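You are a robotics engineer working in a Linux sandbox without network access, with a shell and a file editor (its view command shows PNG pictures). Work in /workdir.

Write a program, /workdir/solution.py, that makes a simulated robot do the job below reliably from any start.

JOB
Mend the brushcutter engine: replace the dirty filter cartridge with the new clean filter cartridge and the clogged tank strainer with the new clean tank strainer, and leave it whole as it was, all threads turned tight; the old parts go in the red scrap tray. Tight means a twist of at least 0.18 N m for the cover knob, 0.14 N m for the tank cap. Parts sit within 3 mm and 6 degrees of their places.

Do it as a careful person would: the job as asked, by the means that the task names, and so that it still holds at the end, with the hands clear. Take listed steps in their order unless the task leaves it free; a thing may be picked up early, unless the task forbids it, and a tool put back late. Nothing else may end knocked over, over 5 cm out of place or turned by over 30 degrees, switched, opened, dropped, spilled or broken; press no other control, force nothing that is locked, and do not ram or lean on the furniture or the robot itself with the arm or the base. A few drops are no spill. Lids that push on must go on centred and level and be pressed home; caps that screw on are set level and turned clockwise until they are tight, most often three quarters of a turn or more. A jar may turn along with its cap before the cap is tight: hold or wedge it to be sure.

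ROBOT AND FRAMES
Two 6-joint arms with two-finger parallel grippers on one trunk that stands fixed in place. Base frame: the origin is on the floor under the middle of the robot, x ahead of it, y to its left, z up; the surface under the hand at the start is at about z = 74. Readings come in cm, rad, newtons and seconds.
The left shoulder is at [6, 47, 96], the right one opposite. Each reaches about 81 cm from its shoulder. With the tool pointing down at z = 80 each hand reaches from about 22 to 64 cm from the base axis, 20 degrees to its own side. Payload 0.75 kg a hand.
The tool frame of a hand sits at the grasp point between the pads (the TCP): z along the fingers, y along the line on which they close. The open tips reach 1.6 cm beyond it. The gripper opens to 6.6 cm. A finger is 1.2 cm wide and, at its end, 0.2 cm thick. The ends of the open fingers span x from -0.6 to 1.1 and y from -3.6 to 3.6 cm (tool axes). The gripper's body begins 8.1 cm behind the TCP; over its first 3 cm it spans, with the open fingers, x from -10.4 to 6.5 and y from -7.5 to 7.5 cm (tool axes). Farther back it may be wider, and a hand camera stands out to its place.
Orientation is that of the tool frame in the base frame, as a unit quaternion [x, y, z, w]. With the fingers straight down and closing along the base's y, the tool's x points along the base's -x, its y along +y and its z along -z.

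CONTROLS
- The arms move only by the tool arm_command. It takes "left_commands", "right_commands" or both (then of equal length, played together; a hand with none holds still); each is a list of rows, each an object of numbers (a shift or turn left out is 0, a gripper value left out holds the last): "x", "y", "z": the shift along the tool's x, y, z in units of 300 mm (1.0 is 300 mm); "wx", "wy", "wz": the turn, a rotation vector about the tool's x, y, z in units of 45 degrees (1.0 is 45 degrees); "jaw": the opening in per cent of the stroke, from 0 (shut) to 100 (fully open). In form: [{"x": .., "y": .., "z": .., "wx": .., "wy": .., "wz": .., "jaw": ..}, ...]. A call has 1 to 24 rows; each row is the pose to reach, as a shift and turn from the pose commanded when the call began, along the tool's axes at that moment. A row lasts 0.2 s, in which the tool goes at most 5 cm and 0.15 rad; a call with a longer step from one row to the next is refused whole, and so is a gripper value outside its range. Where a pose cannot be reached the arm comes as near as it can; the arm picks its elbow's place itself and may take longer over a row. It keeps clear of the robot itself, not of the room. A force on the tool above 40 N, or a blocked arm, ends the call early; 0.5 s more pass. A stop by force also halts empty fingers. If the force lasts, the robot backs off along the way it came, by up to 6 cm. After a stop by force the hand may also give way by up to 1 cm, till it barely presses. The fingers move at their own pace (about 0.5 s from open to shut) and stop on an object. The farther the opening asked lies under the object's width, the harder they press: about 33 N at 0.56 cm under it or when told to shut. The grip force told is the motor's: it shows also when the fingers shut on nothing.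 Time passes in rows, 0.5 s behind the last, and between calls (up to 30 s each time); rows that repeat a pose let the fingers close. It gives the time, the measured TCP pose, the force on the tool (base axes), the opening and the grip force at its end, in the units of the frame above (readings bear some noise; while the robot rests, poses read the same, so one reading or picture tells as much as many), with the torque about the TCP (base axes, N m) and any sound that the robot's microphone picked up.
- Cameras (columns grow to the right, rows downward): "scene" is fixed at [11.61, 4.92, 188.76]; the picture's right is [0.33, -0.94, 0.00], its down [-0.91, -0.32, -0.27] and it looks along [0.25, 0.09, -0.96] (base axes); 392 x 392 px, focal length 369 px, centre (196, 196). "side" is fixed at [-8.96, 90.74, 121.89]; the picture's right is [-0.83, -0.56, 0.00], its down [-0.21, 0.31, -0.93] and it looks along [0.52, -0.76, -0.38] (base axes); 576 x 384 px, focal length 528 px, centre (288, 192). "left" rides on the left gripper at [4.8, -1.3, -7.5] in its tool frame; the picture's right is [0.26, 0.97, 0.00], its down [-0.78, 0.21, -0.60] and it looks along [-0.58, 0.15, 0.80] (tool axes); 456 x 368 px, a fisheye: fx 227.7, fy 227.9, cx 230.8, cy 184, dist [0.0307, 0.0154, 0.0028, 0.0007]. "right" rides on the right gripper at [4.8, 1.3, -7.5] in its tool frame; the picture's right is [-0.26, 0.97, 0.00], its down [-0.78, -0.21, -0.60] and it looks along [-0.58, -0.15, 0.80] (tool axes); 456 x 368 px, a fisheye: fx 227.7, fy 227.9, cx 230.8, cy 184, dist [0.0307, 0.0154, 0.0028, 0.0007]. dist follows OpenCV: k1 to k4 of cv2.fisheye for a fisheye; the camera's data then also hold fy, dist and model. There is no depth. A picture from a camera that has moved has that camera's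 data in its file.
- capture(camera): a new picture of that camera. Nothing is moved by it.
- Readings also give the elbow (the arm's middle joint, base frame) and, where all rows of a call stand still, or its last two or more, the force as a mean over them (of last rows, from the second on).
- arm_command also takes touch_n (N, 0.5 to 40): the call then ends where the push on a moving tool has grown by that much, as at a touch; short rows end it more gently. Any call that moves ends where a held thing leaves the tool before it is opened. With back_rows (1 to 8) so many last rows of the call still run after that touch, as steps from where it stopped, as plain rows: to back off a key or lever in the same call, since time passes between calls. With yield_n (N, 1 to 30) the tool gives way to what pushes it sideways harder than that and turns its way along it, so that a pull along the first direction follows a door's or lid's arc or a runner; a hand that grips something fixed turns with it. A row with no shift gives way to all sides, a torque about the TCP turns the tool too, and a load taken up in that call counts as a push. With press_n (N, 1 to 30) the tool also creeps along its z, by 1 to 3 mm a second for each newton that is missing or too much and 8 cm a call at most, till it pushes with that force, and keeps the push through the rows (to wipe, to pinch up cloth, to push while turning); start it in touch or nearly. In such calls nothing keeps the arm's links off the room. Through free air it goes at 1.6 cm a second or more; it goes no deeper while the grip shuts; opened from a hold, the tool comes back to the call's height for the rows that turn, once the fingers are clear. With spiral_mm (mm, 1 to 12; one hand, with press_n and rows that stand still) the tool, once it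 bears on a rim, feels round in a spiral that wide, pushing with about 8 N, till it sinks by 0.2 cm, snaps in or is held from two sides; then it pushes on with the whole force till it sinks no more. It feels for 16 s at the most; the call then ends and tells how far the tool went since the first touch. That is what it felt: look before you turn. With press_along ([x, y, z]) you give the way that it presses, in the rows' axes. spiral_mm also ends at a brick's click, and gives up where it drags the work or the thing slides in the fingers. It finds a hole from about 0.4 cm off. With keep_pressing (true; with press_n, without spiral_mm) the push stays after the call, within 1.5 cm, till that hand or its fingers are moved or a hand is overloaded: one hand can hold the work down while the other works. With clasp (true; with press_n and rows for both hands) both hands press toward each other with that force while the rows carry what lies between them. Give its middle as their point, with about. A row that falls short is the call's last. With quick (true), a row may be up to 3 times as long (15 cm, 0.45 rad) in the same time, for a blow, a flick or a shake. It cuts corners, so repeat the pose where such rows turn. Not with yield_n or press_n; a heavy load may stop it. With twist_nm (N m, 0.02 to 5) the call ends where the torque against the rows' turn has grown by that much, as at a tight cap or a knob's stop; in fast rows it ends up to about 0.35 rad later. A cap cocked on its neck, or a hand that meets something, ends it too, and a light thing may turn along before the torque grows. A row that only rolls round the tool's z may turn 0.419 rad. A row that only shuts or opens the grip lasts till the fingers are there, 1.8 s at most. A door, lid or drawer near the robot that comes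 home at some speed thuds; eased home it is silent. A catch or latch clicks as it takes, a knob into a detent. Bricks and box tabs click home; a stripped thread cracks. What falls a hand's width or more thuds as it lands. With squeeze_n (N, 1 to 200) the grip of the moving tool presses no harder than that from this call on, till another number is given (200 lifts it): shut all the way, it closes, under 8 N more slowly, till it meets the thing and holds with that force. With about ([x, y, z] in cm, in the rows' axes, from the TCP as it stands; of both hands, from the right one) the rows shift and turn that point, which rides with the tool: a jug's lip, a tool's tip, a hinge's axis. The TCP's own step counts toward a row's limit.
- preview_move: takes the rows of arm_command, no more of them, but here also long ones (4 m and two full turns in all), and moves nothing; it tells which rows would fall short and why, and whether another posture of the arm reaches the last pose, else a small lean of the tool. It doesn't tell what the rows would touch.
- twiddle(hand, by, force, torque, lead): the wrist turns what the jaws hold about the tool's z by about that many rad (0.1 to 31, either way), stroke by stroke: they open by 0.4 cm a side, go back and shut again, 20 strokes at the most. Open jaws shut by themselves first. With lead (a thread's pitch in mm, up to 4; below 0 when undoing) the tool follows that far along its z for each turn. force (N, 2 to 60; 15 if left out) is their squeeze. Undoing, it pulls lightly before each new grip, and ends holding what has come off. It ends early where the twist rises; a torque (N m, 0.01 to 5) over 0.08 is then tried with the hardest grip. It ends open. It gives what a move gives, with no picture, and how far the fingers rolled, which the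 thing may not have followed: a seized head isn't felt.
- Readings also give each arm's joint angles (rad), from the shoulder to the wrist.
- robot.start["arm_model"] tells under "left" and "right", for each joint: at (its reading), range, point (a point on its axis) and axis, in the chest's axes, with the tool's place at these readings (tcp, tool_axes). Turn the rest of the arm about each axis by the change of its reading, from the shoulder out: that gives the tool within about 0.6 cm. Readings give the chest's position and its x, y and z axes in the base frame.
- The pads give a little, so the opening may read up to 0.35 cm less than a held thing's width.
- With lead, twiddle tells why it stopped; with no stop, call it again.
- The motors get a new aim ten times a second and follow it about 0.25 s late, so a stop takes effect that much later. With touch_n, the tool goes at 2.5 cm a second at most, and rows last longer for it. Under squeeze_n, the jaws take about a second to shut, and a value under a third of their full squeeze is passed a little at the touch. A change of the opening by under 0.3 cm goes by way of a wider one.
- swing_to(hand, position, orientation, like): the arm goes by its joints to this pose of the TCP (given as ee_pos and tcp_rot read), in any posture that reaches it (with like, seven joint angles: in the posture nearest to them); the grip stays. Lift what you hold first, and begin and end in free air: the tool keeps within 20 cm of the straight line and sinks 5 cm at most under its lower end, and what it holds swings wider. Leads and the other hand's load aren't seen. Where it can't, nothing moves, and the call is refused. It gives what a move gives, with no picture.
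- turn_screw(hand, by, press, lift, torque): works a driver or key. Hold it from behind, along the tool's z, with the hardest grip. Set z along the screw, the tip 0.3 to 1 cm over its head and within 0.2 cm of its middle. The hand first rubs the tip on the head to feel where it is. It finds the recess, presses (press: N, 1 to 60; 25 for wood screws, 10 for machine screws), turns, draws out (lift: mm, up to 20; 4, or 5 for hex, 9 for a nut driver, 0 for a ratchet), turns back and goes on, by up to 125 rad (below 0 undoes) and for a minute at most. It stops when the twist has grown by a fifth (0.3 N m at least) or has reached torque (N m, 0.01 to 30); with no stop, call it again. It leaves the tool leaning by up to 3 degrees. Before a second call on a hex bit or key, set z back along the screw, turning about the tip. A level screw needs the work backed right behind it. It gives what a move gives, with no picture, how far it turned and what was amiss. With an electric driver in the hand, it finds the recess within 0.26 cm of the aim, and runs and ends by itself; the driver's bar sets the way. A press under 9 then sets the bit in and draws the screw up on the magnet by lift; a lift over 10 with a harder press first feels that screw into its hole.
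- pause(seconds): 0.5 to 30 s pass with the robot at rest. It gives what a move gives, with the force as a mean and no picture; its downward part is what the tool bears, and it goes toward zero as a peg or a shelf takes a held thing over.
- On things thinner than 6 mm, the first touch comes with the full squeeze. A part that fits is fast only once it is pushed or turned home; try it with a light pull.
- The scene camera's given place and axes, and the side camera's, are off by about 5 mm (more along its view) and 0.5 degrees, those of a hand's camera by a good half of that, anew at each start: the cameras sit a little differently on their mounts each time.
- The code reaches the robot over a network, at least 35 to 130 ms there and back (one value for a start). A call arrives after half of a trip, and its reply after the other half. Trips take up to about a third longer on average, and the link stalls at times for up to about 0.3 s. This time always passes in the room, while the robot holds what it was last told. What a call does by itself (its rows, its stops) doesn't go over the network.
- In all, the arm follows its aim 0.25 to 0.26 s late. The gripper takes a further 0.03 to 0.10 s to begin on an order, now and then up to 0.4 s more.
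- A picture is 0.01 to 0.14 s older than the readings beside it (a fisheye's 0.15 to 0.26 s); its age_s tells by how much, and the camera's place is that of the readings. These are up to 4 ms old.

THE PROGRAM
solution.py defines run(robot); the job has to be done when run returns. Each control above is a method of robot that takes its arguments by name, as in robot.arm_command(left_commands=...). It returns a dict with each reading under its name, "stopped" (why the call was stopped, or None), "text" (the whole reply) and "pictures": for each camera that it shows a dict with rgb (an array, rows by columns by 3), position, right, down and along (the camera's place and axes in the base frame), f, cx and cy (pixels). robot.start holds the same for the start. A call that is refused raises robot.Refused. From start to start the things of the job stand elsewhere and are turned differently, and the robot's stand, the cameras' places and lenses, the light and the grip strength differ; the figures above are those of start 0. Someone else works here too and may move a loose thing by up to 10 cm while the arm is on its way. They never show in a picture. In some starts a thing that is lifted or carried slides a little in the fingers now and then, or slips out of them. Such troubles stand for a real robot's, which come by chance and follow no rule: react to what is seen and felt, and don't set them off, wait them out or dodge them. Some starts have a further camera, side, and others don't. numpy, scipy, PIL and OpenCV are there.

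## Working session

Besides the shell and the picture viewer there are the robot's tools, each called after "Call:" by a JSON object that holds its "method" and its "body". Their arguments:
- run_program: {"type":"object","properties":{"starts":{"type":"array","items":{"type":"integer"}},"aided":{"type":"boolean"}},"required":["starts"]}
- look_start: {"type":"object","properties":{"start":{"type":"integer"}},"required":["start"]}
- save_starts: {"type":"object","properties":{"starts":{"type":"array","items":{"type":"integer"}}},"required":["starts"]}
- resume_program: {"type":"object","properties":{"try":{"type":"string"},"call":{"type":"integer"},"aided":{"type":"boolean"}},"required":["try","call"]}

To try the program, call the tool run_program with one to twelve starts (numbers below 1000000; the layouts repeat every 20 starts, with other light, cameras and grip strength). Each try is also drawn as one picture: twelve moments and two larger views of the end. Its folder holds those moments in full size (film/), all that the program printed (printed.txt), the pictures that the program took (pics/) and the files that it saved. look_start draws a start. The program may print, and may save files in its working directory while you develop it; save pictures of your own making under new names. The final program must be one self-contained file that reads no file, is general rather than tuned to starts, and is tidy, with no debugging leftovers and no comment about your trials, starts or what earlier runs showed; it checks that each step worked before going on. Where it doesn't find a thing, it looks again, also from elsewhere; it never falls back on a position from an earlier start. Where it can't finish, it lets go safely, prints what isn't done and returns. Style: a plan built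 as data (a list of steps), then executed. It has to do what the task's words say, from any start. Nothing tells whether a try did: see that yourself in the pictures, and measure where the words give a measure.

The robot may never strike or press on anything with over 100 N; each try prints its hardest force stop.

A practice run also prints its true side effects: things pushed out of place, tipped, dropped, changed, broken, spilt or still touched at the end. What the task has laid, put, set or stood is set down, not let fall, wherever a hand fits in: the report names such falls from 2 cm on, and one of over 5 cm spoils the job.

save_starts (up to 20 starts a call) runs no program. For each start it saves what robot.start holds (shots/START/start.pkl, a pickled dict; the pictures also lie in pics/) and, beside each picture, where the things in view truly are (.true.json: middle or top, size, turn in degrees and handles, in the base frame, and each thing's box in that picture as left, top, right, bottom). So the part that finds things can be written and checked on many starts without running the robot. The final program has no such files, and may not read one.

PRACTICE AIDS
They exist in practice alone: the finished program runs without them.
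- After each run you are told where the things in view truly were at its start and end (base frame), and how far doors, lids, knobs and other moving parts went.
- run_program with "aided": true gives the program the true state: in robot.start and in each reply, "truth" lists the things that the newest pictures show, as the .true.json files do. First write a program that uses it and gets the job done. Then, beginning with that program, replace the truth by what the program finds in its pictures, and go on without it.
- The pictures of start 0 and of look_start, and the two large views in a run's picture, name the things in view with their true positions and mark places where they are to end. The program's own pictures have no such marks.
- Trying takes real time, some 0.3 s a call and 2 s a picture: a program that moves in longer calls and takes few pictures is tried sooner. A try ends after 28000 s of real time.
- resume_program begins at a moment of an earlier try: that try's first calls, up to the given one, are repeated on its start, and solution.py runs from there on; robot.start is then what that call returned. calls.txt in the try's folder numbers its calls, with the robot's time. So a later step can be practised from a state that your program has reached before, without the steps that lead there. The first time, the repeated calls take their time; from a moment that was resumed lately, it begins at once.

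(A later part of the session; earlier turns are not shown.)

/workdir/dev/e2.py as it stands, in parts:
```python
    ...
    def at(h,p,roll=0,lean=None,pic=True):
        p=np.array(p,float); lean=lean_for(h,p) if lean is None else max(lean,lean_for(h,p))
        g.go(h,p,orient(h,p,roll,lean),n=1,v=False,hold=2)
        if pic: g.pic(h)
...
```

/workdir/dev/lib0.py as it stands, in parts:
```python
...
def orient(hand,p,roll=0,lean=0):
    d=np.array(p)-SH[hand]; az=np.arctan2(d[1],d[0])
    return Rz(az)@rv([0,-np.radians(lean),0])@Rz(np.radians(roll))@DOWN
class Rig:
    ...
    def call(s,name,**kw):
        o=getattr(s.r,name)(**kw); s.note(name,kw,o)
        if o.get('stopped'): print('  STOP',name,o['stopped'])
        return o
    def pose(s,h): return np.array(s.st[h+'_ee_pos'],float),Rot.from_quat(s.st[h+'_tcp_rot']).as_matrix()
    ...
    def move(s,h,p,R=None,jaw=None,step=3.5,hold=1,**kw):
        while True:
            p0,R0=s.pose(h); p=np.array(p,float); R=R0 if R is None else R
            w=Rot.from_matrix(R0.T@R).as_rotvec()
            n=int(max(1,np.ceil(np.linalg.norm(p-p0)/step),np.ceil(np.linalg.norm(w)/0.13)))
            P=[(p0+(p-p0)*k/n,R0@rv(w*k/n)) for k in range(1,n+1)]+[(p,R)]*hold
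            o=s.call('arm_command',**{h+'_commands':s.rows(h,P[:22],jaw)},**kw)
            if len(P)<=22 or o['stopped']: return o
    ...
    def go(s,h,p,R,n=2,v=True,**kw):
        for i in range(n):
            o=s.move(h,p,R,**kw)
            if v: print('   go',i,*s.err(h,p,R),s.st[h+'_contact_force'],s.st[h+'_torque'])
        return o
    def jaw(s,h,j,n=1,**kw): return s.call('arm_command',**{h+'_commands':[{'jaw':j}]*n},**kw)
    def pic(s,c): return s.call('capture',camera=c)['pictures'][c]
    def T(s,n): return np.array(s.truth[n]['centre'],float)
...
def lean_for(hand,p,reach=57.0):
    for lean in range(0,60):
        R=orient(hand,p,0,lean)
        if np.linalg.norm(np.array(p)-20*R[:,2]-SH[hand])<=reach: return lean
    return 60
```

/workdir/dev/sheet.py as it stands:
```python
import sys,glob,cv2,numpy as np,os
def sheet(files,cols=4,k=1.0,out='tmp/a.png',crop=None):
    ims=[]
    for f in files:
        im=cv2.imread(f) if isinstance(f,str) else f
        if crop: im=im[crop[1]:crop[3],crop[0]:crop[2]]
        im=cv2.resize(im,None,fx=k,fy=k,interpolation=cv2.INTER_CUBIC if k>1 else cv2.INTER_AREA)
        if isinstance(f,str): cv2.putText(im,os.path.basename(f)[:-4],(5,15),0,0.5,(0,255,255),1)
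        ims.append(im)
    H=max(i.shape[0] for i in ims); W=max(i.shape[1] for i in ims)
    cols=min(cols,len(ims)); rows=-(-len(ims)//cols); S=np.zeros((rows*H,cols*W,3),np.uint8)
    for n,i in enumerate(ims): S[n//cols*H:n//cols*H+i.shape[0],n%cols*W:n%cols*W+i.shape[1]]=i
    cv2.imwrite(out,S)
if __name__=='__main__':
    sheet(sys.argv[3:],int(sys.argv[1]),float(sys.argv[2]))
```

```bash
cd /workdir; cat > dev/vis0.py <<'E'
import numpy as np, cv2
from scipy.spatial.transform import Rotation as Rot
from scipy.optimize import least_squares
class View:
    def __init__(s,p):
        s.p=p; s.rgb=np.asarray(p['rgb']); s.im=s.rgb.astype(np.float32)
        u,_,v=np.linalg.svd(np.array([p['right'],p['down'],p['along']],float).T)
        s.R=u@v; s.P=np.array(p['position'],float); s.fish=p.get('model')=='fisheye'
        s.f=np.array([p['f'],p.get('fy',p['f'])]); s.c=np.array([p['cx'],p['cy']])-0.5
    def pc(s,Q):
        if s.fish:
            r=np.hypot(Q[...,0],Q[...,1])+1e-12; th=np.arctan2(r,Q[...,2]); k=s.p['dist']; t2=th*th
            return Q[...,:2]*(th*(1+t2*(k[0]+t2*(k[1]+t2*(k[2]+t2*k[3]))))/r)[...,None]*s.f+s.c
        return Q[...,:2]/Q[...,2:]*s.f+s.c
    def proj(s,X): return s.pc((np.asarray(X,float)-s.P)@s.R)
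    def rc(s,uv):
        m=(np.asarray(uv,float)-s.c)/s.f; td=np.linalg.norm(m,axis=-1)+1e-12
        if s.fish:
            th=td.copy(); k=s.p['dist']
            for _ in range(12): t2=th*th; th=td/(1+t2*(k[0]+t2*(k[1]+t2*(k[2]+t2*k[3]))))
        else: th=np.arctan(td)
        return np.concatenate([m*(np.sin(th)/td)[...,None],np.cos(th)[...,None]],-1)
    def ray(s,uv): return s.rc(uv)@s.R.T
    def onz(s,uv,z):
        d=s.ray(uv); return s.P+d*((z-s.P[2])/d[...,2])[...,None]
    def samp(s,uv,im=None):
        uv=uv.astype(np.float32); return cv2.remap(s.im if im is None else im,uv[...,0],uv[...,1],cv2.INTER_LINEAR)
    def top(s,c,half,res,im=None):
        a=np.arange(-half,half+1e-6,res); X,Y=np.meshgrid(c[0]+a,c[1]+a,indexing='ij')
        G=np.stack([X,Y,X*0+c[2]],-1); return s.samp(s.proj(G),im),G
def fingermask(h):
    m=np.ones((368,456),np.uint8)
    cv2.fillPoly(m,[np.array([[0,128],[100,110],[168,108],[168,145],[90,310],[50,368],[0,368]]),np.array([[305,146],[292,172],[320,368],[456,368],[456,222],[400,208]])],0)
    yy,xx=np.mgrid[:368,:456]; m[np.hypot(xx-230,yy-184)>245]=0
    m[:3]=0;m[-3:]=0;m[:,:3]=0;m[:,-3:]=0
    return m if h=='left' else np.roll(m[:,::-1],5,1).copy()
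def ring(c,r,a): return np.asarray(c)+r*np.stack([np.cos(a),np.sin(a),0*a],-1)
def coarse(v,c,r,half,key,mask):
    res=r/14; T,G=v.top(c,half+r*1.4,res); M,_=v.top(c,half+r*1.4,res,mask.astype(np.float32))
    k=key(T).astype(np.float32); gx=cv2.Sobel(k,cv2.CV_32F,0,1)/8; gy=cv2.Sobel(k,cv2.CV_32F,1,0)/8
    n=np.hypot(gx,gy)+0.02; gx*=M/n; gy*=M/n; best=(-1,None)
    i,j=np.mgrid[-18:19,-18:19]; d=np.hypot(i,j)+1e-9
    for sc in (0.93,1,1.07):
        w=np.exp(-(d-14*sc)**2/0.8); w/=w.sum()
        S=-(cv2.filter2D(gx,-1,w*i/d,borderType=0)+cv2.filter2D(gy,-1,w*j/d,borderType=0))
        a=np.unravel_index(S.argmax(),S.shape)
        if S[a]>best[0]: best=(S[a],v.P+(G[a]-v.P)/sc)
    return best
def refine(v,c,r,mask,N=72):
    a=np.arange(N)*2*np.pi/N; c=np.array(c,float)
    for w in (3,2,1.5):
        uv=v.proj(ring(c,r,a)); t=v.proj(ring(c,r,a+0.01))-uv; t/=np.linalg.norm(t,axis=1)[:,None]; n=np.c_[t[:,1],-t[:,0]]
        s=np.arange(-w,w+0.01,0.125); P=uv[:,None]+s[None,:,None]*n[:,None]
        g=sum(v.samp(P+(0.7*n+k*t)[:,None])-v.samp(P+(-0.7*n+k*t)[:,None]) for k in(-1,0,1))/3
        g=np.linalg.norm(g,axis=-1); i=g.argmax(1); gm=g.max(1)
        ww=np.clip(g-0.6*gm[:,None],0,None)*(abs(s[None]-s[i][:,None])<1.3); o=(ww*s).sum(1)/(ww.sum(1)+1e-9)
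        E=uv+o[:,None]*n; ok=(i>0)&(i<len(s)-1)&(gm>10)&(v.samp(E[None],mask.astype(np.float32))[0]>0.99)
        if ok.sum()<N/3: return None
        f=lambda x:((v.proj(ring(x,r,a))-E)*n).sum(1)[ok]
        q=least_squares(f,c,loss='cauchy',f_scale=0.3); c=q.x
    return c,(abs(q.fun)<0.5).sum()/N,np.median(abs(q.fun))
KEY={'tank cap':lambda T:-T.mean(-1)/255,'clean filter cartridge':lambda T:(T[...,0]-T[...,2])/255,'clean tank strainer':lambda T:T[...,2]/255}
E
cat > dev/sfm.py <<'E'
import sys,pickle; sys.path.insert(0,'dev')
from vis0 import *
import scipy.sparse as sp
np.set_printoptions(precision=2,suppress=True,linewidth=170)
def load(run):
    L=pickle.load(open(run+'/log.pkl','rb')); st={}; V=[]; truth={}
    for k,(n,kw,o) in enumerate(L):
        st.update(o)
        for t in o.get('truth',[]): truth[t['name']]=t
        for c,p in o['pictures'].items():
            if c in('left','right'):
                v=View(p); v.h=c; v.q=np.array(st[c+'_joint angles']); v.tp=np.array(st[c+'_ee_pos']); v.tR=Rot.from_quat(st[c+'_tcp_rot']).as_matrix(); v.k=k; v.truth=dict(truth); v.st=dict(st); V.append(v)
    return L,V,truth
def sfm(run):
    L,V,truth=load(run); sift=cv2.SIFT_create(contrastThreshold=0.012)
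    for v in V:
        m=fingermask(v.h)
        # stereographic-ish top view
        H=v.P[2]-74; a=np.arange(-330,331)/200; X,Y=np.meshgrid(a,a,indexing='ij'); D=np.stack([X,Y,-np.ones_like(X)],-1)
        uv=v.pc(D@v.R); im=v.samp(uv,v.rgb); M=cv2.erode(v.samp(uv,m),np.ones((7,7),np.uint8))
        kp,de=sift.detectAndCompute(cv2.cvtColor(im,cv2.COLOR_RGB2GRAY),M)
        keep=[i for i,k in enumerate(kp) if k.size<9]; kp=[kp[i] for i in keep]; v.de=de[keep]
        pt=np.array([k.pt for k in kp])-0.25; d=np.c_[(pt[:,1]-330)/200,(pt[:,0]-330)/200,-np.ones(len(pt))]; d/=np.linalg.norm(d,axis=1)[:,None]
        v.d=d; v.dc=d@v.R; v.ang=np.array([k.angle for k in kp])
        v.lm=[]
        for n,key in KEY.items():
            t=truth[n]; c=np.r_[t['centre'][:2],t['foot_top_z'][1]]; r=t['size'][0]/2
            dist=np.linalg.norm(c-v.P); uv=v.proj(c)
            if not(15<uv[0]<440 and 15<uv[1]<350) or dist>40: continue
            s,c1=coarse(v,c,r,1+dist*0.1,key,m)
            if s<0.5: continue
            o=refine(v,c1,r,m)
            if o and o[1]>0.7: v.lm.append((n,c,(o[0]-v.P)@v.R))
    par={}
    def find(a):
        while par.setdefault(a,a)!=a: a=par[a]
        return a
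    bf=cv2.BFMatcher()
    for i,a in enumerate(V):
        for j,b in enumerate(V[:i]):
            ms=[m for m,n in bf.knnMatch(a.de,b.de,2) if m.distance<0.7*n.distance and abs((a.ang[m.queryIdx]-b.ang[m.trainIdx]+180)%360-180)<25]
            if len(ms)<20: continue
            A=a.d[[m.queryIdx for m in ms]]; B=b.d[[m.trainIdx for m in ms]]
            E,ok=cv2.findEssentialMat(A[:,:2]/A[:,2:],B[:,:2]/B[:,2:],np.eye(3),cv2.RANSAC,0.999,0.7/200)
            if ok is None or ok.sum()<15: continue
            for m,o in zip(ms,ok.ravel()):
                if o: par[find((i,m.queryIdx))]=find((j,m.trainIdx))
    tr={}
    for a in list(par): tr.setdefault(find(a),[]).append(a)
    tr=[t for t in tr.values() if len(t)>=3 and len({i for i,_ in t})==len(t)]
    ci=[];pi=[];ob=[];X=[]
    for t in tr:
        Ps=np.array([V[i].P for i,_ in t])
        if np.ptp(Ps,axis=0).max()<3: continue
        x=np.mean([V[i].P+V[i].d[k]*(77-V[i].P[2])/V[i].d[k][2] for i,k in t],0)
        for i,k in t: ci.append(i);pi.append(len(X));ob.append(V[i].dc[k])
        X.append(x)
    ci,pi,ob,X=map(np.array,(ci,pi,ob,X)); R=np.array([v.R for v in V]); P=np.array([v.P for v in V]); R0=R.copy();P0=P.copy(); n=len(V)
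    def skew(a): 
        z=0*a[...,0]; return np.stack([np.stack([z,-a[...,2],a[...,1]],-1),np.stack([a[...,2],z,-a[...,0]],-1),np.stack([-a[...,1],a[...,0],z],-1)],-2)
    lmi=np.array([i for i,v in enumerate(V) for l in v.lm]); lmX=np.array([l[1] for v in V for l in v.lm]); lmo=np.array([l[2] for v in V for l in v.lm])
    def lin(ci,Xs,ob):
        d=Xs-P[ci]; l=np.linalg.norm(d,axis=1); u=d/l[:,None]; w=np.einsum('nij,nj->ni',R[ci],ob)
        JX=(np.eye(3)-u[:,:,None]*u[:,None])/l[:,None,None]*228
        return (u-w)*228,JX,np.concatenate([skew(w)*228,-JX],2)
    for it in range(45):
        sc=max(0.4,20*0.8**it)
        r,JX,JC=lin(ci,X[pi],ob); e=np.linalg.norm(r,axis=1); w=1/(1+(e/sc)**2)/max(sc,0.4)**2
        Hc=np.zeros((n,6,6)); gc=np.zeros((n,6)); Hx=np.tile(np.eye(3)*1e-2,(len(X),1,1)); gx=np.zeros((len(X),3))
        np.add.at(Hc,ci,np.einsum('n,nki,nkj->nij',w,JC,JC)); np.add.at(gc,ci,np.einsum('n,nki,nk->ni',w,JC,r))
        np.add.at(Hx,pi,np.einsum('n,nki,nkj->nij',w,JX,JX)); np.add.at(gx,pi,np.einsum('n,nki,nk->ni',w,JX,r))
        W=np.zeros((n,6,len(X),3)); W[ci,:,pi,:]=np.einsum('n,nki,nkj->nij',w,JC,JX)
        rl,_,Jl=lin(lmi,lmX,lmo/np.linalg.norm(lmo,axis=1)[:,None]); wl=1/(1+(np.linalg.norm(rl,axis=1)/(2*sc+1))**2)
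        np.add.at(Hc,lmi,np.einsum('n,nki,nkj->nij',wl,Jl,Jl)); np.add.at(gc,lmi,np.einsum('n,nki,nk->ni',wl,Jl,rl))
        pw=np.r_[[1/0.3**2]*3,[1/10**2]*3]; x=np.c_[Rot.from_matrix(R@R0.transpose(0,2,1)).as_rotvec(),P-P0]; Hc+=np.diag(pw); gc+=pw*x
        Hi=np.linalg.inv(Hx); Y=np.einsum('cipj,pjk->cipk',W,Hi).reshape(n*6,-1); Wf=W.reshape(n*6,-1)
        S=sp.block_diag(Hc).toarray()-Y@Wf.T; dc=-np.linalg.solve(S,gc.ravel()-Y@gx.ravel())
        dx=-np.einsum('pij,pj->pi',Hi,gx+(Wf.T@dc).reshape(-1,3)); dc=dc.reshape(n,6)
        R=Rot.from_rotvec(dc[:,:3]).as_matrix()@R; P=P+dc[:,3:]; X=X+np.clip(dx,-5,5)
    sd=np.sqrt(np.diag(np.linalg.inv(S))).reshape(n,6)
    tb=X[(abs(X[:,2]-74)<0.8)&(Hi[:,2,2]<0.02)]; pl=least_squares(lambda p:np.c_[tb[:,:2]-[40,10],np.ones(len(tb))]@p-tb[:,2],[0,0,74],loss='cauchy',f_scale=0.1).x
    print(run,'pts',len(X),'obs',len(ci),'med',np.median(e),'lm',len(rl),np.median(np.linalg.norm(rl,axis=1)),'table',len(tb),np.degrees(pl[:2]),pl[2])
    out=[]
    for i,v in enumerate(V):
        dR=R[i]@v.R.T; tp=P[i]+dR@(v.tp-v.P)
        rng=[(l[0][-5:],round(np.linalg.norm(l[2])/np.linalg.norm(l[1]-P[i]),3)) for l in v.lm]
        out.append(dict(h=v.h,q=v.q,R=R[i],P=P[i],R0=v.R,P0=v.P,tp=v.tp,tR=v.tR,sd=sd[i],k=v.k,n=((ci==i)&(e<1)).sum(),rng=rng,F=v.st[v.h+'_contact_force'],dtcp=tp-v.tp))
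    pickle.dump((out,L[0][2]['arm_model']),open(run+'/sfm.pkl','wb'))
    return out
if __name__=='__main__':
    for r in sys.argv[1:]: sfm(r)
E
time python3 dev/sfm.py runs/003_start{0,1,2}; python3 -c "
import pickle,numpy as np
from scipy.spatial.transform import Rotation as Rot
np.set_printoptions(precision=2,suppress=True,linewidth=170)
for o in pickle.load(open('runs/003_start0/sfm.pkl','rb'))[0]: print(o['h'][0],o['n'],o['q'][[0,1,3,5,6]],np.degrees(Rot.from_matrix(o['R']@o['R0'].T).as_rotvec()),o['dtcp'],'%.2f'%np.degrees(o['sd'][:3]).max(),[float(r[1]) for r in o['rng']])
"
```

```text
runs/003_start0 pts 422 obs 2176 med 0.1567511921649592 lm 33 0.10638880997442486 table 26 [ 3.36 -0.98] 73.1449230703559
runs/003_start1 pts 366 obs 1861 med 0.15340766835607794 lm 31 0.21011836862948954 table 2 [-0.59  0.69] 74.00113169123712
runs/003_start2 pts 436 obs 2400 med 0.14307278873170548 lm 29 0.26527769631397397 table 50 [-0.83 -1.02] 74.60489177536371
r 81 [0.94 0.46 0.99 1.71 0.94] [0.   0.52 0.25] [-0.24  0.18 -0.01] 1.91 []
l 42 [ 0.86 -0.03  1.37  1.82  0.85] [1.4  1.47 0.14] [0.85 0.5  0.33] 0.57 []
l 26 [ 0.07 -0.32  1.97  1.5  -0.01] [ 0.77  3.28 -0.01] [0.97 0.2  0.5 ] 1.10 [0.965]
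l 0 [ 0.24 -0.35  2.56  0.92  0.  ] [0.22 0.07 0.06] [-0.08  0.28 -0.03] 17.03 [0.983]
l 5 [0.35 0.41 1.26 1.47 0.  ] [ 3.29 -6.07  1.27] [-2.01 -0.65 -2.  ] 5.86 [1.061]
l 4 [0.35 0.5  1.42 1.22 0.  ] [ 3.79 -5.16  1.11] [-0.6  -0.42 -1.93] 7.51 [1.097]
l 81 [0.79 0.18 1.52 1.43 0.  ] [ 1.61  0.58 -0.12] [ 0.28  0.27 -0.3 ] 0.48 [1.014, 1.004]
l 72 [0.79 0.22 1.69 1.22 0.  ] [ 1.66  0.7  -0.25] [ 0.31  0.2  -0.31] 0.47 [1.021, 1.005]
l 15 [0.78 0.24 1.7  1.2  1.04] [ 1.33  0.82 -0.32] [ 0.4   0.49 -0.23] 0.44 [1.021, 1.004, 0.995]
l 3 [0.78 0.25 1.7  1.21 2.09] [ 0.91 -2.27  0.48] [-0.15  1.03 -1.16] 1.23 [1.094]
l 30 [0.79 0.25 1.69 1.21 1.06] [ 1.51  0.84 -0.32] [ 0.43  0.49 -0.29] 0.43 [1.026, 1.003, 0.995]
l 84 [ 0.79  0.25  1.69  1.21 -0.01] [ 1.63  0.71 -0.24] [ 0.3   0.17 -0.29] 0.47 [1.021, 1.005]
l 19 [ 0.79  0.25  1.69  1.2  -1.04] [ 1.67  0.75 -0.18] [-0.01  0.22 -0.08] 0.65 [1.003]
l 0 [ 0.79  0.25  1.7   1.2  -2.09] [ 0.74  0.17 -0.49] [-0.1   0.58  0.27] 14.27 [0.982, 0.994]
l 26 [ 0.79  0.24  1.7   1.21 -1.06] [ 1.69  0.87 -0.27] [ 0.05  0.18 -0.07] 0.66 [1.004]
l 72 [ 0.79  0.24  1.7   1.21 -0.  ] [ 1.6   0.79 -0.29] [ 0.35  0.21 -0.29] 0.47 [1.019, 1.004]
l 43 [ 0.68  0.24  1.69  1.21 -0.  ] [ 1.61  0.98 -0.19] [ 0.28  0.13 -0.27] 0.48 []
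l 68 [0.79 0.24 1.68 1.21 0.01] [ 1.66  0.73 -0.25] [ 0.3   0.19 -0.33] 0.47 [1.023, 1.005]
l 57 [0.86 0.21 1.74 1.2  0.  ] [ 1.54  0.72 -0.38] [ 0.34  0.27 -0.26] 0.47 [1.004]
l 79 [ 0.78  0.22  1.71  1.2  -0.  ] [ 1.66  0.73 -0.25] [ 0.31  0.16 -0.31] 0.47 [1.003]
l 48 [ 0.78  0.29  1.75  1.09 -0.  ] [ 1.67  0.7  -0.31] [ 0.34  0.13 -0.37] 0.47 [1.032, 1.007]
l 67 [ 0.78  0.27  1.7   1.2  -0.  ] [ 1.6   0.81 -0.3 ] [ 0.31  0.2  -0.31] 0.47 [1.023, 1.001]
l 27 [ 0.79  0.01  2.05  0.63 -0.  ] [ 1.61  0.68 -0.35] [ 0.32 -0.03 -0.5 ] 0.49 [1.004]
l 51 [1.   0.64 0.88 1.31 0.  ] [ 0.92 -2.6   0.95] [ 0.14  0.87 -0.66] 1.91 []
l 36 [0.99 0.5  1.36 0.69 0.  ] [ 0.67 -2.65  0.65] [ 0.39  0.76 -0.76] 1.93 []
l 66 [0.99 0.58 0.93 1.27 1.04] [ 0.74 -2.49  0.96] [ 0.24  0.98 -0.64] 1.91 []
l 0 [1.13 0.61 0.92 1.6  0.01] [0. 0. 0.] [ 0. -0.  0.] 17.19 []
l 72 [ 0.84  0.03  1.63  1.51 -0.01] [ 1.74  0.56 -0.02] [ 0.29  0.21 -0.29] 0.48 []
l 28 [ 0.07 -0.32  1.97  1.49 -0.01] [ 0.63  3.44 -0.02] [1.05 0.28 0.57] 1.12 [0.961]
r 58 [0.58 0.35 1.31 1.48 0.01] [ 1.05  0.25 -0.06] [0.03 0.23 0.63] 1.92 []
r 45 [ 0.58  0.46  1.53  1.14 -0.01] [ 0.91  0.04 -0.99] [0.71 0.21 0.42] 1.93 []
r 13 [ 0.58  0.4   1.3   1.49 -1.04] [ 0.35  0.66 -0.07] [ 0.17 -0.    0.99] 2.07 []
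r 69 [ 0.94  0.28  1.43  1.43 -0.  ] [ 0.    0.75 -0.38] [-0.11 -0.07 -0.12] 1.91 []
r 16 [ 0.93  0.27  1.44  1.43 -1.56] [-0.21  0.66 -0.22] [ 0.08 -0.6   0.07] 1.93 []
r 78 [ 0.93  0.27  1.44  1.43 -0.01] [ 0.08  0.71 -0.34] [-0.15 -0.13 -0.11] 1.90 []
r 24 [0.93 0.27 1.44 1.42 1.57] [ 0.22  0.22 -0.42] [ 0.12  0.16 -0.25] 1.90 []
r 43 [1.13 0.61 0.9  1.63 0.01] [-0.49  0.69  0.26] [-0.36 -0.56 -0.35] 1.92 []
r 108 [ 0.95  0.61  0.92  1.48 -0.  ] [-0.07  0.8   0.14] [-0.22 -0.13  0.15] 1.90 []
r 82 [ 0.95  0.69  0.87  1.51 -0.01] [0.02 0.83 0.1 ] [-0.1  -0.1   0.17] 1.90 []
r 48 [ 0.95  0.36  1.59  0.61 -0.01] [ 0.09  0.69 -0.86] [ 0.35 -0.15 -0.28] 1.92 []
r 68 [ 0.95  0.57  0.93  1.46 -1.04] [-0.16  0.88 -0.05] [-0.15 -0.37  0.11] 1.91 []
r 87 [0.95 0.61 0.89 1.49 1.04] [0.06 0.5  0.09] [-0.11  0.26  0.07] 1.91 []
r 99 [0.95 0.61 0.91 1.47 0.01] [-0.23  1.05 -0.  ] [-0.31 -0.18  0.24] 1.90 []
real	0m32.171s
user	0m38.670s
sys	0m3.247s
```

```bash
cd /workdir; cat > tmp/t.py <<'E'
import sys; sys.path.insert(0,'dev')
from sheet import *
r='runs/002_start0/pics/'
def c(f,x,y,h=75): 
    im=cv2.copyMakeBorder(cv2.imread(r+f),100,100,100,100,0); return im[y+100-h:y+100+h,x+100-h:x+100+h]
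sheet([c('113_right.png',230,112),c('117_right.png',215,70),c('014_left.png',222,125),c('100_left.png',226,125),c('106_left.png',226,125),c('018_left.png',230,135)],3,3.5)
E
python3 tmp/t.py
```

```text
(no output)
```

View /workdir/tmp/a.png

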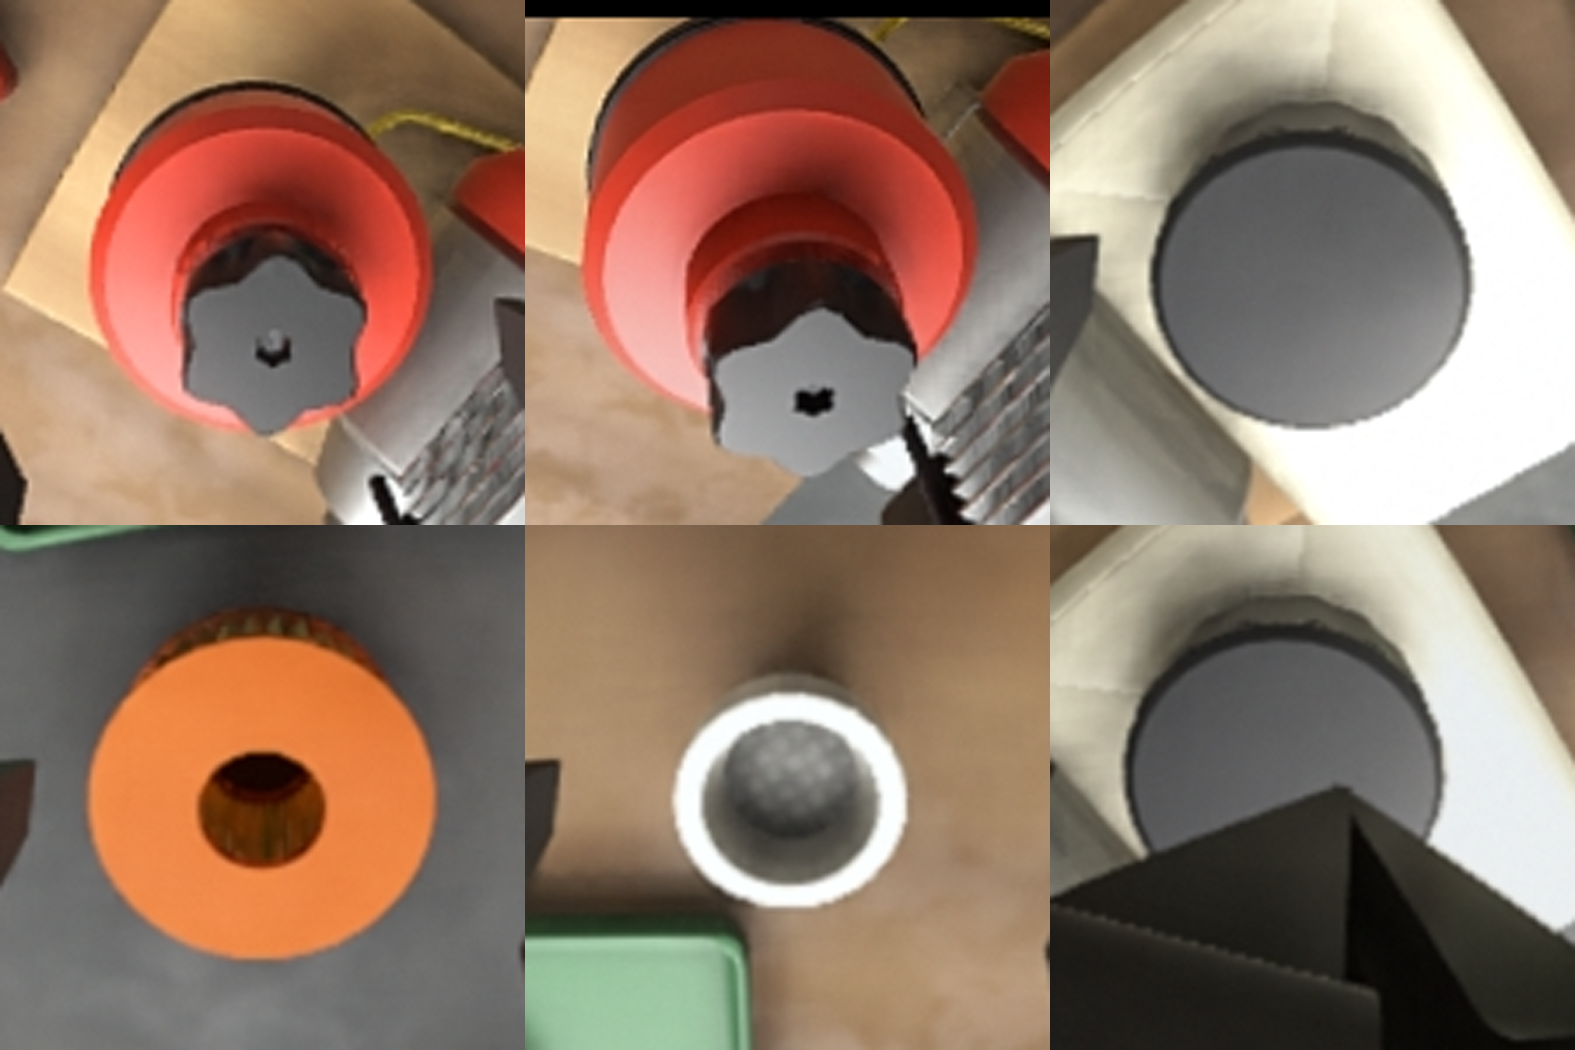

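```bash
cd /workdir; cat > dev/e3.py <<'E'
def main(g):
    def at(h,p,roll=0,lean=0,n=1,**kw):
        p=np.array(p,float); lean=max(lean,lean_for(h,p,58))
        return g.go(h,p,orient(h,p,roll,lean),n=n,v=False,hold=2,**kw)
    def rel(h,d,**kw):
        p,R=g.pose(h); return g.move(h,p+d,R,**kw)
    def tell(h,tag,*names):
        print(tag,'t',g.st['t'],g.pose(h)[0],'w',g.st[h+'_grip_width'],g.st[h+'_finger_force'],'F',g.st[h+'_contact_force'],g.st[h+'_torque'],'roll',g.st[h+'_joint angles'][6],[(g.truth[n]['centre'],g.truth[n]['yaw'],g.truth[n]['tilt']) for n in names if n in g.truth])
    def over(h,name,top,r,key):
        c=np.r_[g.T(name)[:2],top]; at(h,c+[0,0,4],n=2); v=View(g.pic(h)); m=fingermask(h)
        s,c1=coarse(v,c,r,1.5,key,m); o=refine(v,c1,r,m); print('seen',name,s,o,c); return o[0]
    def put(h,p,name):
        at(h,[p[0],p[1],g.pose(h)[0][2]]); at(h,np.array(p)+[0,0,1.5]); tell(h,'above',name)
        rel(h,[0,0,-2.5],touch_n=4,step=0.3); tell(h,'down',name); g.jaw(h,100,2); rel(h,[0,0,5]); g.pic(h); tell(h,'left',name); rel(h,[0,0,15])
    at('left',[32,30,104]); h='right'
    k=g.T('cover knob'); cap=g.T('tank cap'); red=g.T('red scrap tray'); k[:2]+=0.1
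    at(h,k+[0,0,10]); at(h,k+[0,0,4],n=2); g.pic(h); at(h,k+[0,0,1.0],n=3); g.pic(h); tell(h,'at knob','cover knob')
    g.jaw(h,0,squeeze_n=15); g.pic(h); tell(h,'shut','cover knob')
    for i in range(12):
        o=g.call('twiddle',hand=h,by=-3.14,lead=-1.0,force=15); tell(h,'tw','cover knob'); print({a:b for a,b in o.items() if not a.startswith(('left','right','chest')) and a not in('text','truth','pictures')})
        if o[h+'_finger_force']>3: break
    print(o['text'])
    rel(h,[0,0,3],step=0.5); g.pic(h); g.pic('side'); tell(h,'lifted','cover knob'); at(h,k+[-1.5,2,6]); g.pic(h);at(h,k+[2,2,6]); g.pic(h); at(h,k+[0,0,8])
    put(h,[27,-22,75.9],'cover knob')
    at(h,[27,-22,98]); at(h,k+[0,0,8]); at(h,k+[0,0,4],n=2); g.pic(h); at(h,k+[0,0,4],0,30,n=2); g.pic(h); at(h,k+[0,0,4]); at(h,[k[0],k[1],89.9],n=3); g.pic(h); g.jaw(h,0,squeeze_n=20); g.pic(h); tell(h,'shut','filter cover')
    rel(h,[0,0,4],step=0.5); at(h,[k[0],k[1],99],step=0.5); g.pic(h); g.pic('side'); tell(h,'lifted','filter cover')
    put(h,[28,-31,80.4],'filter cover')
    at(h,k+[0,0,9]); at(h,k+[0,0,4],n=2); g.pic(h); at(h,k+[0,0,2],0,30,n=2); g.pic(h); at(h,k+[0,0,4]); print([t for n,t in g.truth.items() if 'dirty' in n])
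    n='dirty filter cartridge'; top=g.truth[n]['foot_top_z'][1]
    at(h,[k[0],k[1],top],n=3); g.pic(h); g.jaw(h,0,squeeze_n=15); g.pic(h); tell(h,'shut',n)
    rel(h,[0,0,4],step=0.5); at(h,[k[0],k[1],97],step=0.5); g.pic(h); g.pic('side'); tell(h,'lifted',n)
    put(h,[red[0],red[1],77.8],n)
    at(h,k+[0,0,9]); at(h,k+[0,0,3],n=2); g.pic(h); at(h,k+[0,0,0],0,30,n=2); g.pic(h); at(h,k+[-2,-2,0],0,50,n=2); g.pic(h); at(h,k+[0,0,9]); at(h,[32,-40,104])
    h='left'; n='tank cap'; at(h,cap+[0,0,14]); c=over(h,n,85.6,2.5,KEY[n])
    at(h,c+[0,0,-0.2],n=3); g.pic(h); g.jaw(h,0,squeeze_n=15); g.pic(h); tell(h,'shut',n)
    for i in range(8):
        o=g.call('twiddle',hand=h,by=-1.57,lead=-3.0,force=15); tell(h,'tw',n); print({a:b for a,b in o.items() if not a.startswith(('left','right','chest')) and a not in('text','truth','pictures')})
        if o[h+'_finger_force']>3: break
    rel(h,[0,0,5],step=0.5); g.pic(h); g.pic('side'); tell(h,'lifted',n); rel(h,[0,0,3])
    put(h,[39,36,77.2],n)
    at(h,c+[0,0,10]); at(h,c+[0,0,3],n=2); g.pic(h); at(h,c+[0,0,2],0,35,n=2); g.pic(h); at(h,c+[0,0,3])
    n='clogged tank strainer'; print(g.truth[n]); top=g.truth[n]['foot_top_z'][1]
    at(h,c+[0,0,top-85.6+0.7],n=3); g.pic(h); g.jaw(h,0,squeeze_n=12); g.pic(h); tell(h,'shut',n)
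    rel(h,[0,0,7],step=0.5); g.pic(h); g.pic('side'); tell(h,'lifted',n)
    put(h,[38,48,78.9],n)
    at(h,c+[0,0,10]); at(h,c+[0,0,2],n=2); g.pic(h); at(h,c+[0,0,1],0,35,n=2); g.pic(h); at(h,c+[0,0,10])
E
cat dev/lib0.py dev/vis0.py dev/e3.py > solution.py
```

```text
(no output)
```

Call:
{"method": "run_program", "body": {"starts": [0], "aided": true}}

```text
start 0: the program crashed; ended at 539 s after 69 calls; force stops 1, the hardest at 44 N; side effects: engine scrap was pushed out of place; picture: runs/004_start0/film.png
truly, at the start (base frame, cm): brushcutter engine middle [37.3, 7.6, 83.1], turned -86.0 degrees; clean filter cartridge middle [50.4, 30.7, 75.7], turned -38.0 degrees; clean tank strainer middle [25.0, 42.4, 76.1], turned 33.0 degrees; filter cover middle [38.1, -2.4, 86.5], turned -86.0 degrees; cover knob middle [38.1, -2.4, 90.5], turned -86.0 degrees; tank cap middle [35.0, 18.0, 84.1], turned -86.0 degrees; engine scrap top [44.4, -21.7, 74.4], turned -117.0 degrees; red scrap tray middle [44.4, -21.7, 75.5], turned -117.0 degrees; service parts tray middle [37.5, 34.0, 74.6], turned -90.0 degrees
truly, at the end (base frame, cm): brushcutter engine middle [30.4, -10.4, 83.1], turned -105.0 degrees; clean filter cartridge middle [50.4, 30.7, 75.7], turned -38.0 degrees; clean tank strainer middle [25.0, 42.4, 76.1], turned 33.0 degrees; filter cover middle [27.8, -20.1, 86.5], turned 70.0 degrees; cover knob middle [27.9, -20.1, 90.5], turned 70.0 degrees; tank cap middle [31.6, 0.1, 84.1], turned -105.0 degrees; engine scrap top [41.9, -33.8, 74.4], turned -74.0 degrees; service parts tray middle [37.5, 34.0, 74.6], turned -90.0 degrees; red scrap tray middle [41.9, -33.8, 75.5], turned -74.0 degrees; fuel primer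 middle [63.5, -27.8, 75.5], turned -8.0 degrees; engine service leaflet middle [70.0, 34.3, 87.3], turned -84.0 degrees
, 108.74]
chest position: [0.01, -0.0, 96.0]
chest axes: [[1.0, 0.0, 0.0], [0.0, 1.0, 0.0], [0.0, 0.0, 1.0]]
fingers rolled: -0.052
strokes: 3
stopped: the arm has no room for the strokes
lifted t 476.0 [37.15 -1.11 91.41] w 3.31 16.1 F [-6.3, -5.5, -17.2] [0.1, -0.28, -0.05] roll -3.058 [([37.1, -1.9, 91.7], -127.0, 3)]
  STOP arm_command stopped in row 18 (right hand): the arm was blocked (hand on something outside); the commanded pose is now the measured one
  STOP arm_command stopped in row 3 (right hand): the arm was blocked; the commanded pose is now the measured one
  STOP arm_command stopped in row 3 (right hand): the force on the tool passed its limit at 44 N (the readings are from after the stop); the commanded pose is now the measured one
above t 487.4 [ 27.57 -20.25  89.54] w 3.32 15.6 F [-1.1, -1.2, 5.6] [-0.25, -0.08, -0.12] roll 0.007 [([27.9, -20.1, 90.5], 70.0, 0)]
  STOP arm_command stopped in row 3 (right hand): the force on the tool changed by as much as was asked; the commanded pose now lies on the row's line, as far along as the tool got
down t 488.5 [ 27.59 -20.21  89.55] w 3.32 14.7 F [-1.4, -0.4, 2.3] [-0.07, -0.11, -0.08] roll 0.016 [([27.9, -20.1, 90.5], 70.0, 0)]
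left t 490.8 [ 27.42 -20.26  93.93] w 6.63 0.1 F [0.0, -0.4, -3.2] [0.15, -0.05, -0.04] roll 0.002 [([27.9, -20.1, 90.5], 70.0, 0)]
shut t 510.4 [38.02 -2.4  89.01] w 0.03 6.5 F [2.0, 0.5, -1.0] [0.09, -0.04, 0.0] roll 0.003 [([27.8, -20.1, 86.5], 70.0, 0)]
lifted t 516.5 [37.97 -2.26 99.11] w 0.03 6.5 F [0.6, 0.7, -1.5] [0.09, -0.11, 0.0] roll -0.002 [([27.8, -20.1, 86.5], 70.0, 0)]
above t 521.5 [ 28.24 -31.07  82.47] w 0.03 6.2 F [0.0, 0.3, 1.8] [-0.04, 0.12, -0.05] roll 0.0 [([27.8, -20.1, 86.5], 70.0, 0)]
down t 524.0 [ 28.03 -31.02  79.89] w 0.03 6.3 F [0.0, -0.2, 1.8] [-0.05, 0.12, -0.09] roll 0.012 [([27.8, -20.1, 86.5], 70.0, 0)]
left t 526.7 [ 27.58 -31.29  84.03] w 6.62 0.0 F [0.4, 1.0, -3.3] [0.09, -0.07, -0.02] roll 0.01 [([27.8, -20.1, 86.5], 70.0, 0)]
[]
Traceback (most recent call last):
  File "solution.py", line 51, in run
    try: main(g)
         ~~~~^^^
  File "solution.py", line 148, in main
    n='dirty filter cartridge'; top=g.truth[n]['foot_top_z'][1]
                                    ~~~~~~~^^^
KeyError: 'dirty filter cartridge'
```

```bash
cd /workdir; cat runs/004_start0/printed.txt | grep -v '^left_\|^right_\|^chest' | head -c 9000
```

```text
at knob t 10.5 [38.22 -2.46 91.27] w 6.6 0.1 F [-4.3, -6.4, -1.8] [0.08, -0.05, 0.01] roll -0.003 [([38.1, -2.4, 90.5], -86.0, 0)]
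shut t 12.9 [37.89 -2.11 91.3 ] w 3.3 12.0 F [-3.0, -3.0, 0.3] [0.05, -0.17, -0.01] roll 0.007 [([38.1, -2.4, 90.5], -86.0, 0)]
tw t 61.0 [38.08 -1.8  90.01] w 6.62 0.1 F [2.8, 4.0, 1.1] [-0.1, 0.01, 0.01] roll -1.014 [([38.1, -2.4, 90.5], 66.0, 0)]
{'stopped': None, 't': 61.0, 'fingers rolled': -3.142, 'strokes': 3}
tw t 107.2 [37.84 -1.8  90.15] w 6.61 0.0 F [-0.2, -0.4, -0.9] [-0.02, -0.04, -0.02] roll -1.744 [([38.1, -2.4, 90.6], 114.0, 0)]
{'stopped': None, 't': 107.2, 'fingers rolled': -3.142, 'strokes': 3}
tw t 185.9 [38.31 -1.54 89.37] w 6.62 0.0 F [-0.1, 0.1, 0.8] [-0.1, -0.02, -0.02] roll -3.058 [([38.1, -2.4, 90.6], 142.0, 0)]
{'stopped': None, 't': 185.9, 'fingers rolled': -2.583, 'strokes': 4}
tw t 258.2 [38.24 -1.7  89.55] w 6.61 0.0 F [-0.2, -1.9, -0.4] [-0.03, -0.05, 0.01] roll -3.06 [([38.1, -2.4, 90.6], 158.0, 0)]
{'stopped': None, 't': 258.2, 'fingers rolled': -2.827, 'strokes': 4}
  STOP twiddle the force on the tool changed by as much as was asked; the commanded pose is now the measured one
tw t 313.0 [38.34 -1.54 92.03] w 6.59 0.1 F [-1.5, -4.0, -2.0] [0.1, -0.03, -0.03] roll -3.054 [([38.1, -2.4, 90.6], 158.0, 0)]
{'stopped': 'the force on the tool changed by as much as was asked; the commanded pose is now the measured one', 't': 313.0, 'fingers rolled': -0.681, 'strokes': 2}
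  STOP twiddle the force on the tool changed by as much as was asked; the commanded pose is now the measured one
tw t 347.2 [38.21 -1.7  89.22] w 6.61 0.2 F [-3.8, -6.1, -0.8] [0.07, -0.09, 0.01] roll -3.056 [([38.1, -2.4, 90.6], 158.0, 0)]
{'stopped': 'the force on the tool changed by as much as was asked; the commanded pose is now the measured one', 't': 347.2, 'fingers rolled': 0.0, 'strokes': 0}
  STOP twiddle the force on the tool changed by as much as was asked; the commanded pose is now the measured one
tw t 390.3 [38.33 -1.78 89.17] w 6.58 0.0 F [1.5, 2.3, 2.5] [0.05, -0.11, -0.03] roll -0.482 [([38.1, -2.4, 90.6], 158.0, 0)]
{'stopped': 'the force on the tool changed by as much as was asked; the commanded pose is now the measured one', 't': 390.3, 'fingers rolled': -0.209, 'strokes': 1}
  STOP twiddle the force on the tool changed by as much as was asked; the commanded pose is now the measured one
tw t 445.1 [38.34 -1.5  90.85] w 6.56 0.1 F [-2.0, -2.9, 0.7] [0.0, 0.05, 0.03] roll -2.726 [([38.1, -2.4, 90.6], -126.0, 0)]
{'stopped': 'the force on the tool changed by as much as was asked; the commanded pose is now the measured one', 't': 445.1, 'fingers rolled': -2.286, 'strokes': 3}
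  STOP twiddle the arm has no room for the strokes
tw t 474.1 [38.12 -1.66 89.39] w 3.44 12.5 F [-0.3, -2.5, 0.8] [0.05, -0.02, 0.02] roll -3.06 [([38.1, -2.4, 90.6], -126.0, 0)]
{'stopped': 'the arm has no room for the strokes', 't': 474.1, 'fingers rolled': -0.052, 'strokes': 3}
t: 474.1
fingers rolled: -0.052
strokes: 3
stopped: the arm has no room for the strokes
lifted t 476.0 [37.15 -1.11 91.41] w 3.31 16.1 F [-6.3, -5.5, -17.2] [0.1, -0.28, -0.05] roll -3.058 [([37.1, -1.9, 91.7], -127.0, 3)]
  STOP arm_command stopped in row 18 (right hand): the arm was blocked (hand on something outside); the commanded pose is now the measured one
  STOP arm_command stopped in row 3 (right hand): the arm was blocked; the commanded pose is now the measured one
  STOP arm_command stopped in row 3 (right hand): the force on the tool passed its limit at 44 N (the readings are from after the stop); the commanded pose is now the measured one
above t 487.4 [ 27.57 -20.25  89.54] w 3.32 15.6 F [-1.1, -1.2, 5.6] [-0.25, -0.08, -0.12] roll 0.007 [([27.9, -20.1, 90.5], 70.0, 0)]
  STOP arm_command stopped in row 3 (right hand): the force on the tool changed by as much as was asked; the commanded pose now lies on the row's line, as far along as the tool got
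down t 488.5 [ 27.59 -20.21  89.55] w 3.32 14.7 F [-1.4, -0.4, 2.3] [-0.07, -0.11, -0.08] roll 0.016 [([27.9, -20.1, 90.5], 70.0, 0)]
left t 490.8 [ 27.42 -20.26  93.93] w 6.63 0.1 F [0.0, -0.4, -3.2] [0.15, -0.05, -0.04] roll 0.002 [([27.9, -20.1, 90.5], 70.0, 0)]
shut t 510.4 [38.02 -2.4  89.01] w 0.03 6.5 F [2.0, 0.5, -1.0] [0.09, -0.04, 0.0] roll 0.003 [([27.8, -20.1, 86.5], 70.0, 0)]
lifted t 516.5 [37.97 -2.26 99.11] w 0.03 6.5 F [0.6, 0.7, -1.5] [0.09, -0.11, 0.0] roll -0.002 [([27.8, -20.1, 86.5], 70.0, 0)]
above t 521.5 [ 28.24 -31.07  82.47] w 0.03 6.2 F [0.0, 0.3, 1.8] [-0.04, 0.12, -0.05] roll 0.0 [([27.8, -20.1, 86.5], 70.0, 0)]
down t 524.0 [ 28.03 -31.02  79.89] w 0.03 6.3 F [0.0, -0.2, 1.8] [-0.05, 0.12, -0.09] roll 0.012 [([27.8, -20.1, 86.5], 70.0, 0)]
left t 526.7 [ 27.58 -31.29  84.03] w 6.62 0.0 F [0.4, 1.0, -3.3] [0.09, -0.07, -0.02] roll 0.01 [([27.8, -20.1, 86.5], 70.0, 0)]
[]
Traceback (most recent call last):
  File "solution.py", line 51, in run
    try: main(g)
         ~~~~^^^
  File "solution.py", line 148, in main
    n='dirty filter cartridge'; top=g.truth[n]['foot_top_z'][1]
                                    ~~~~~~~^^^
KeyError: 'dirty filter cartridge'
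```

View /workdir/runs/004_start0/film.png

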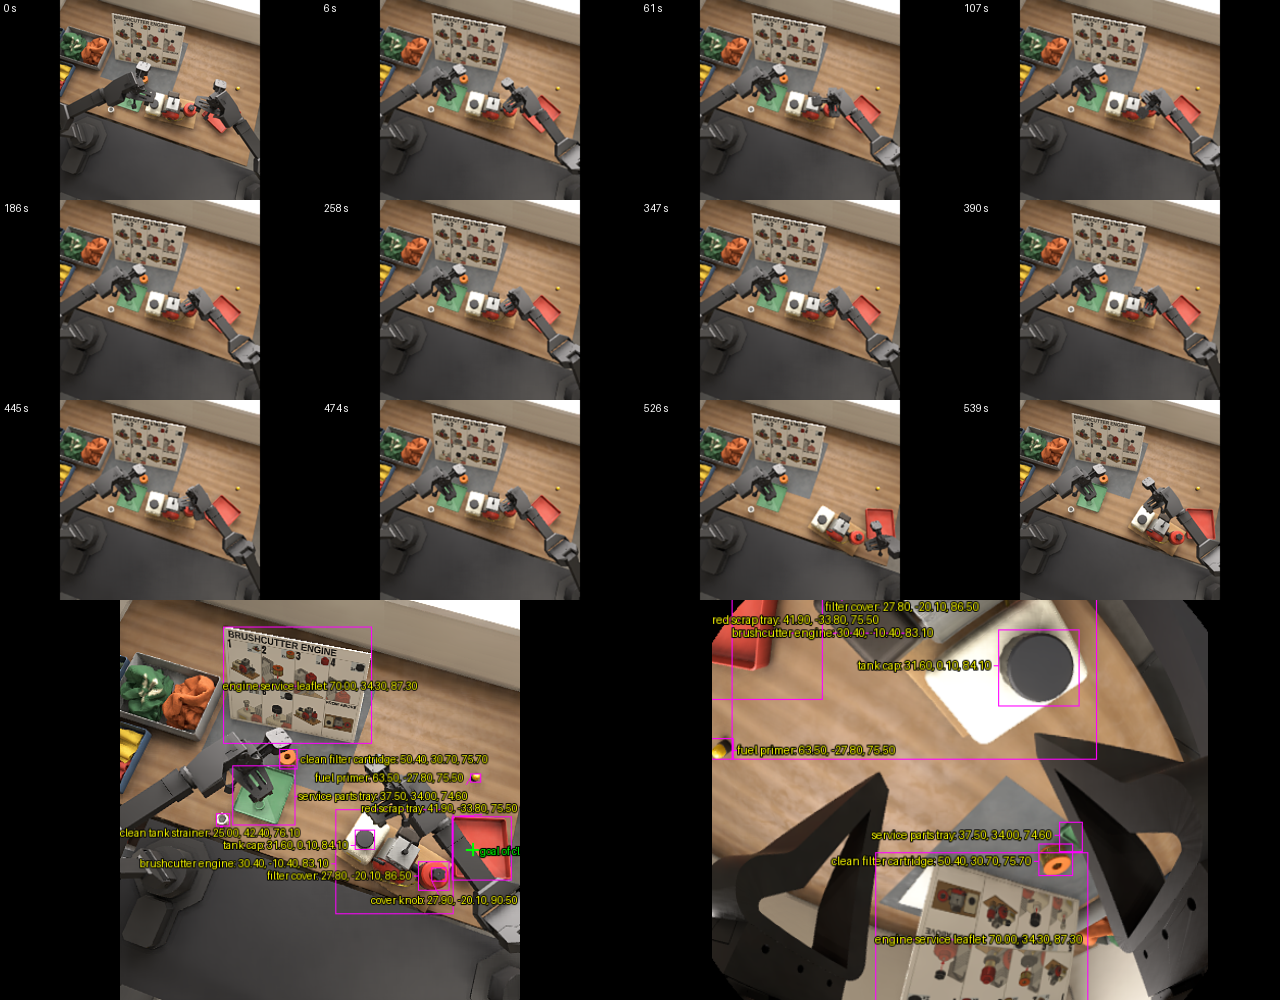

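```bash
cd /workdir; python3 dev/sheet.py 3 1.2 $(ls runs/004_start0/pics/*right.png | sed -n 2,4p)
```

```text
(no output)
```

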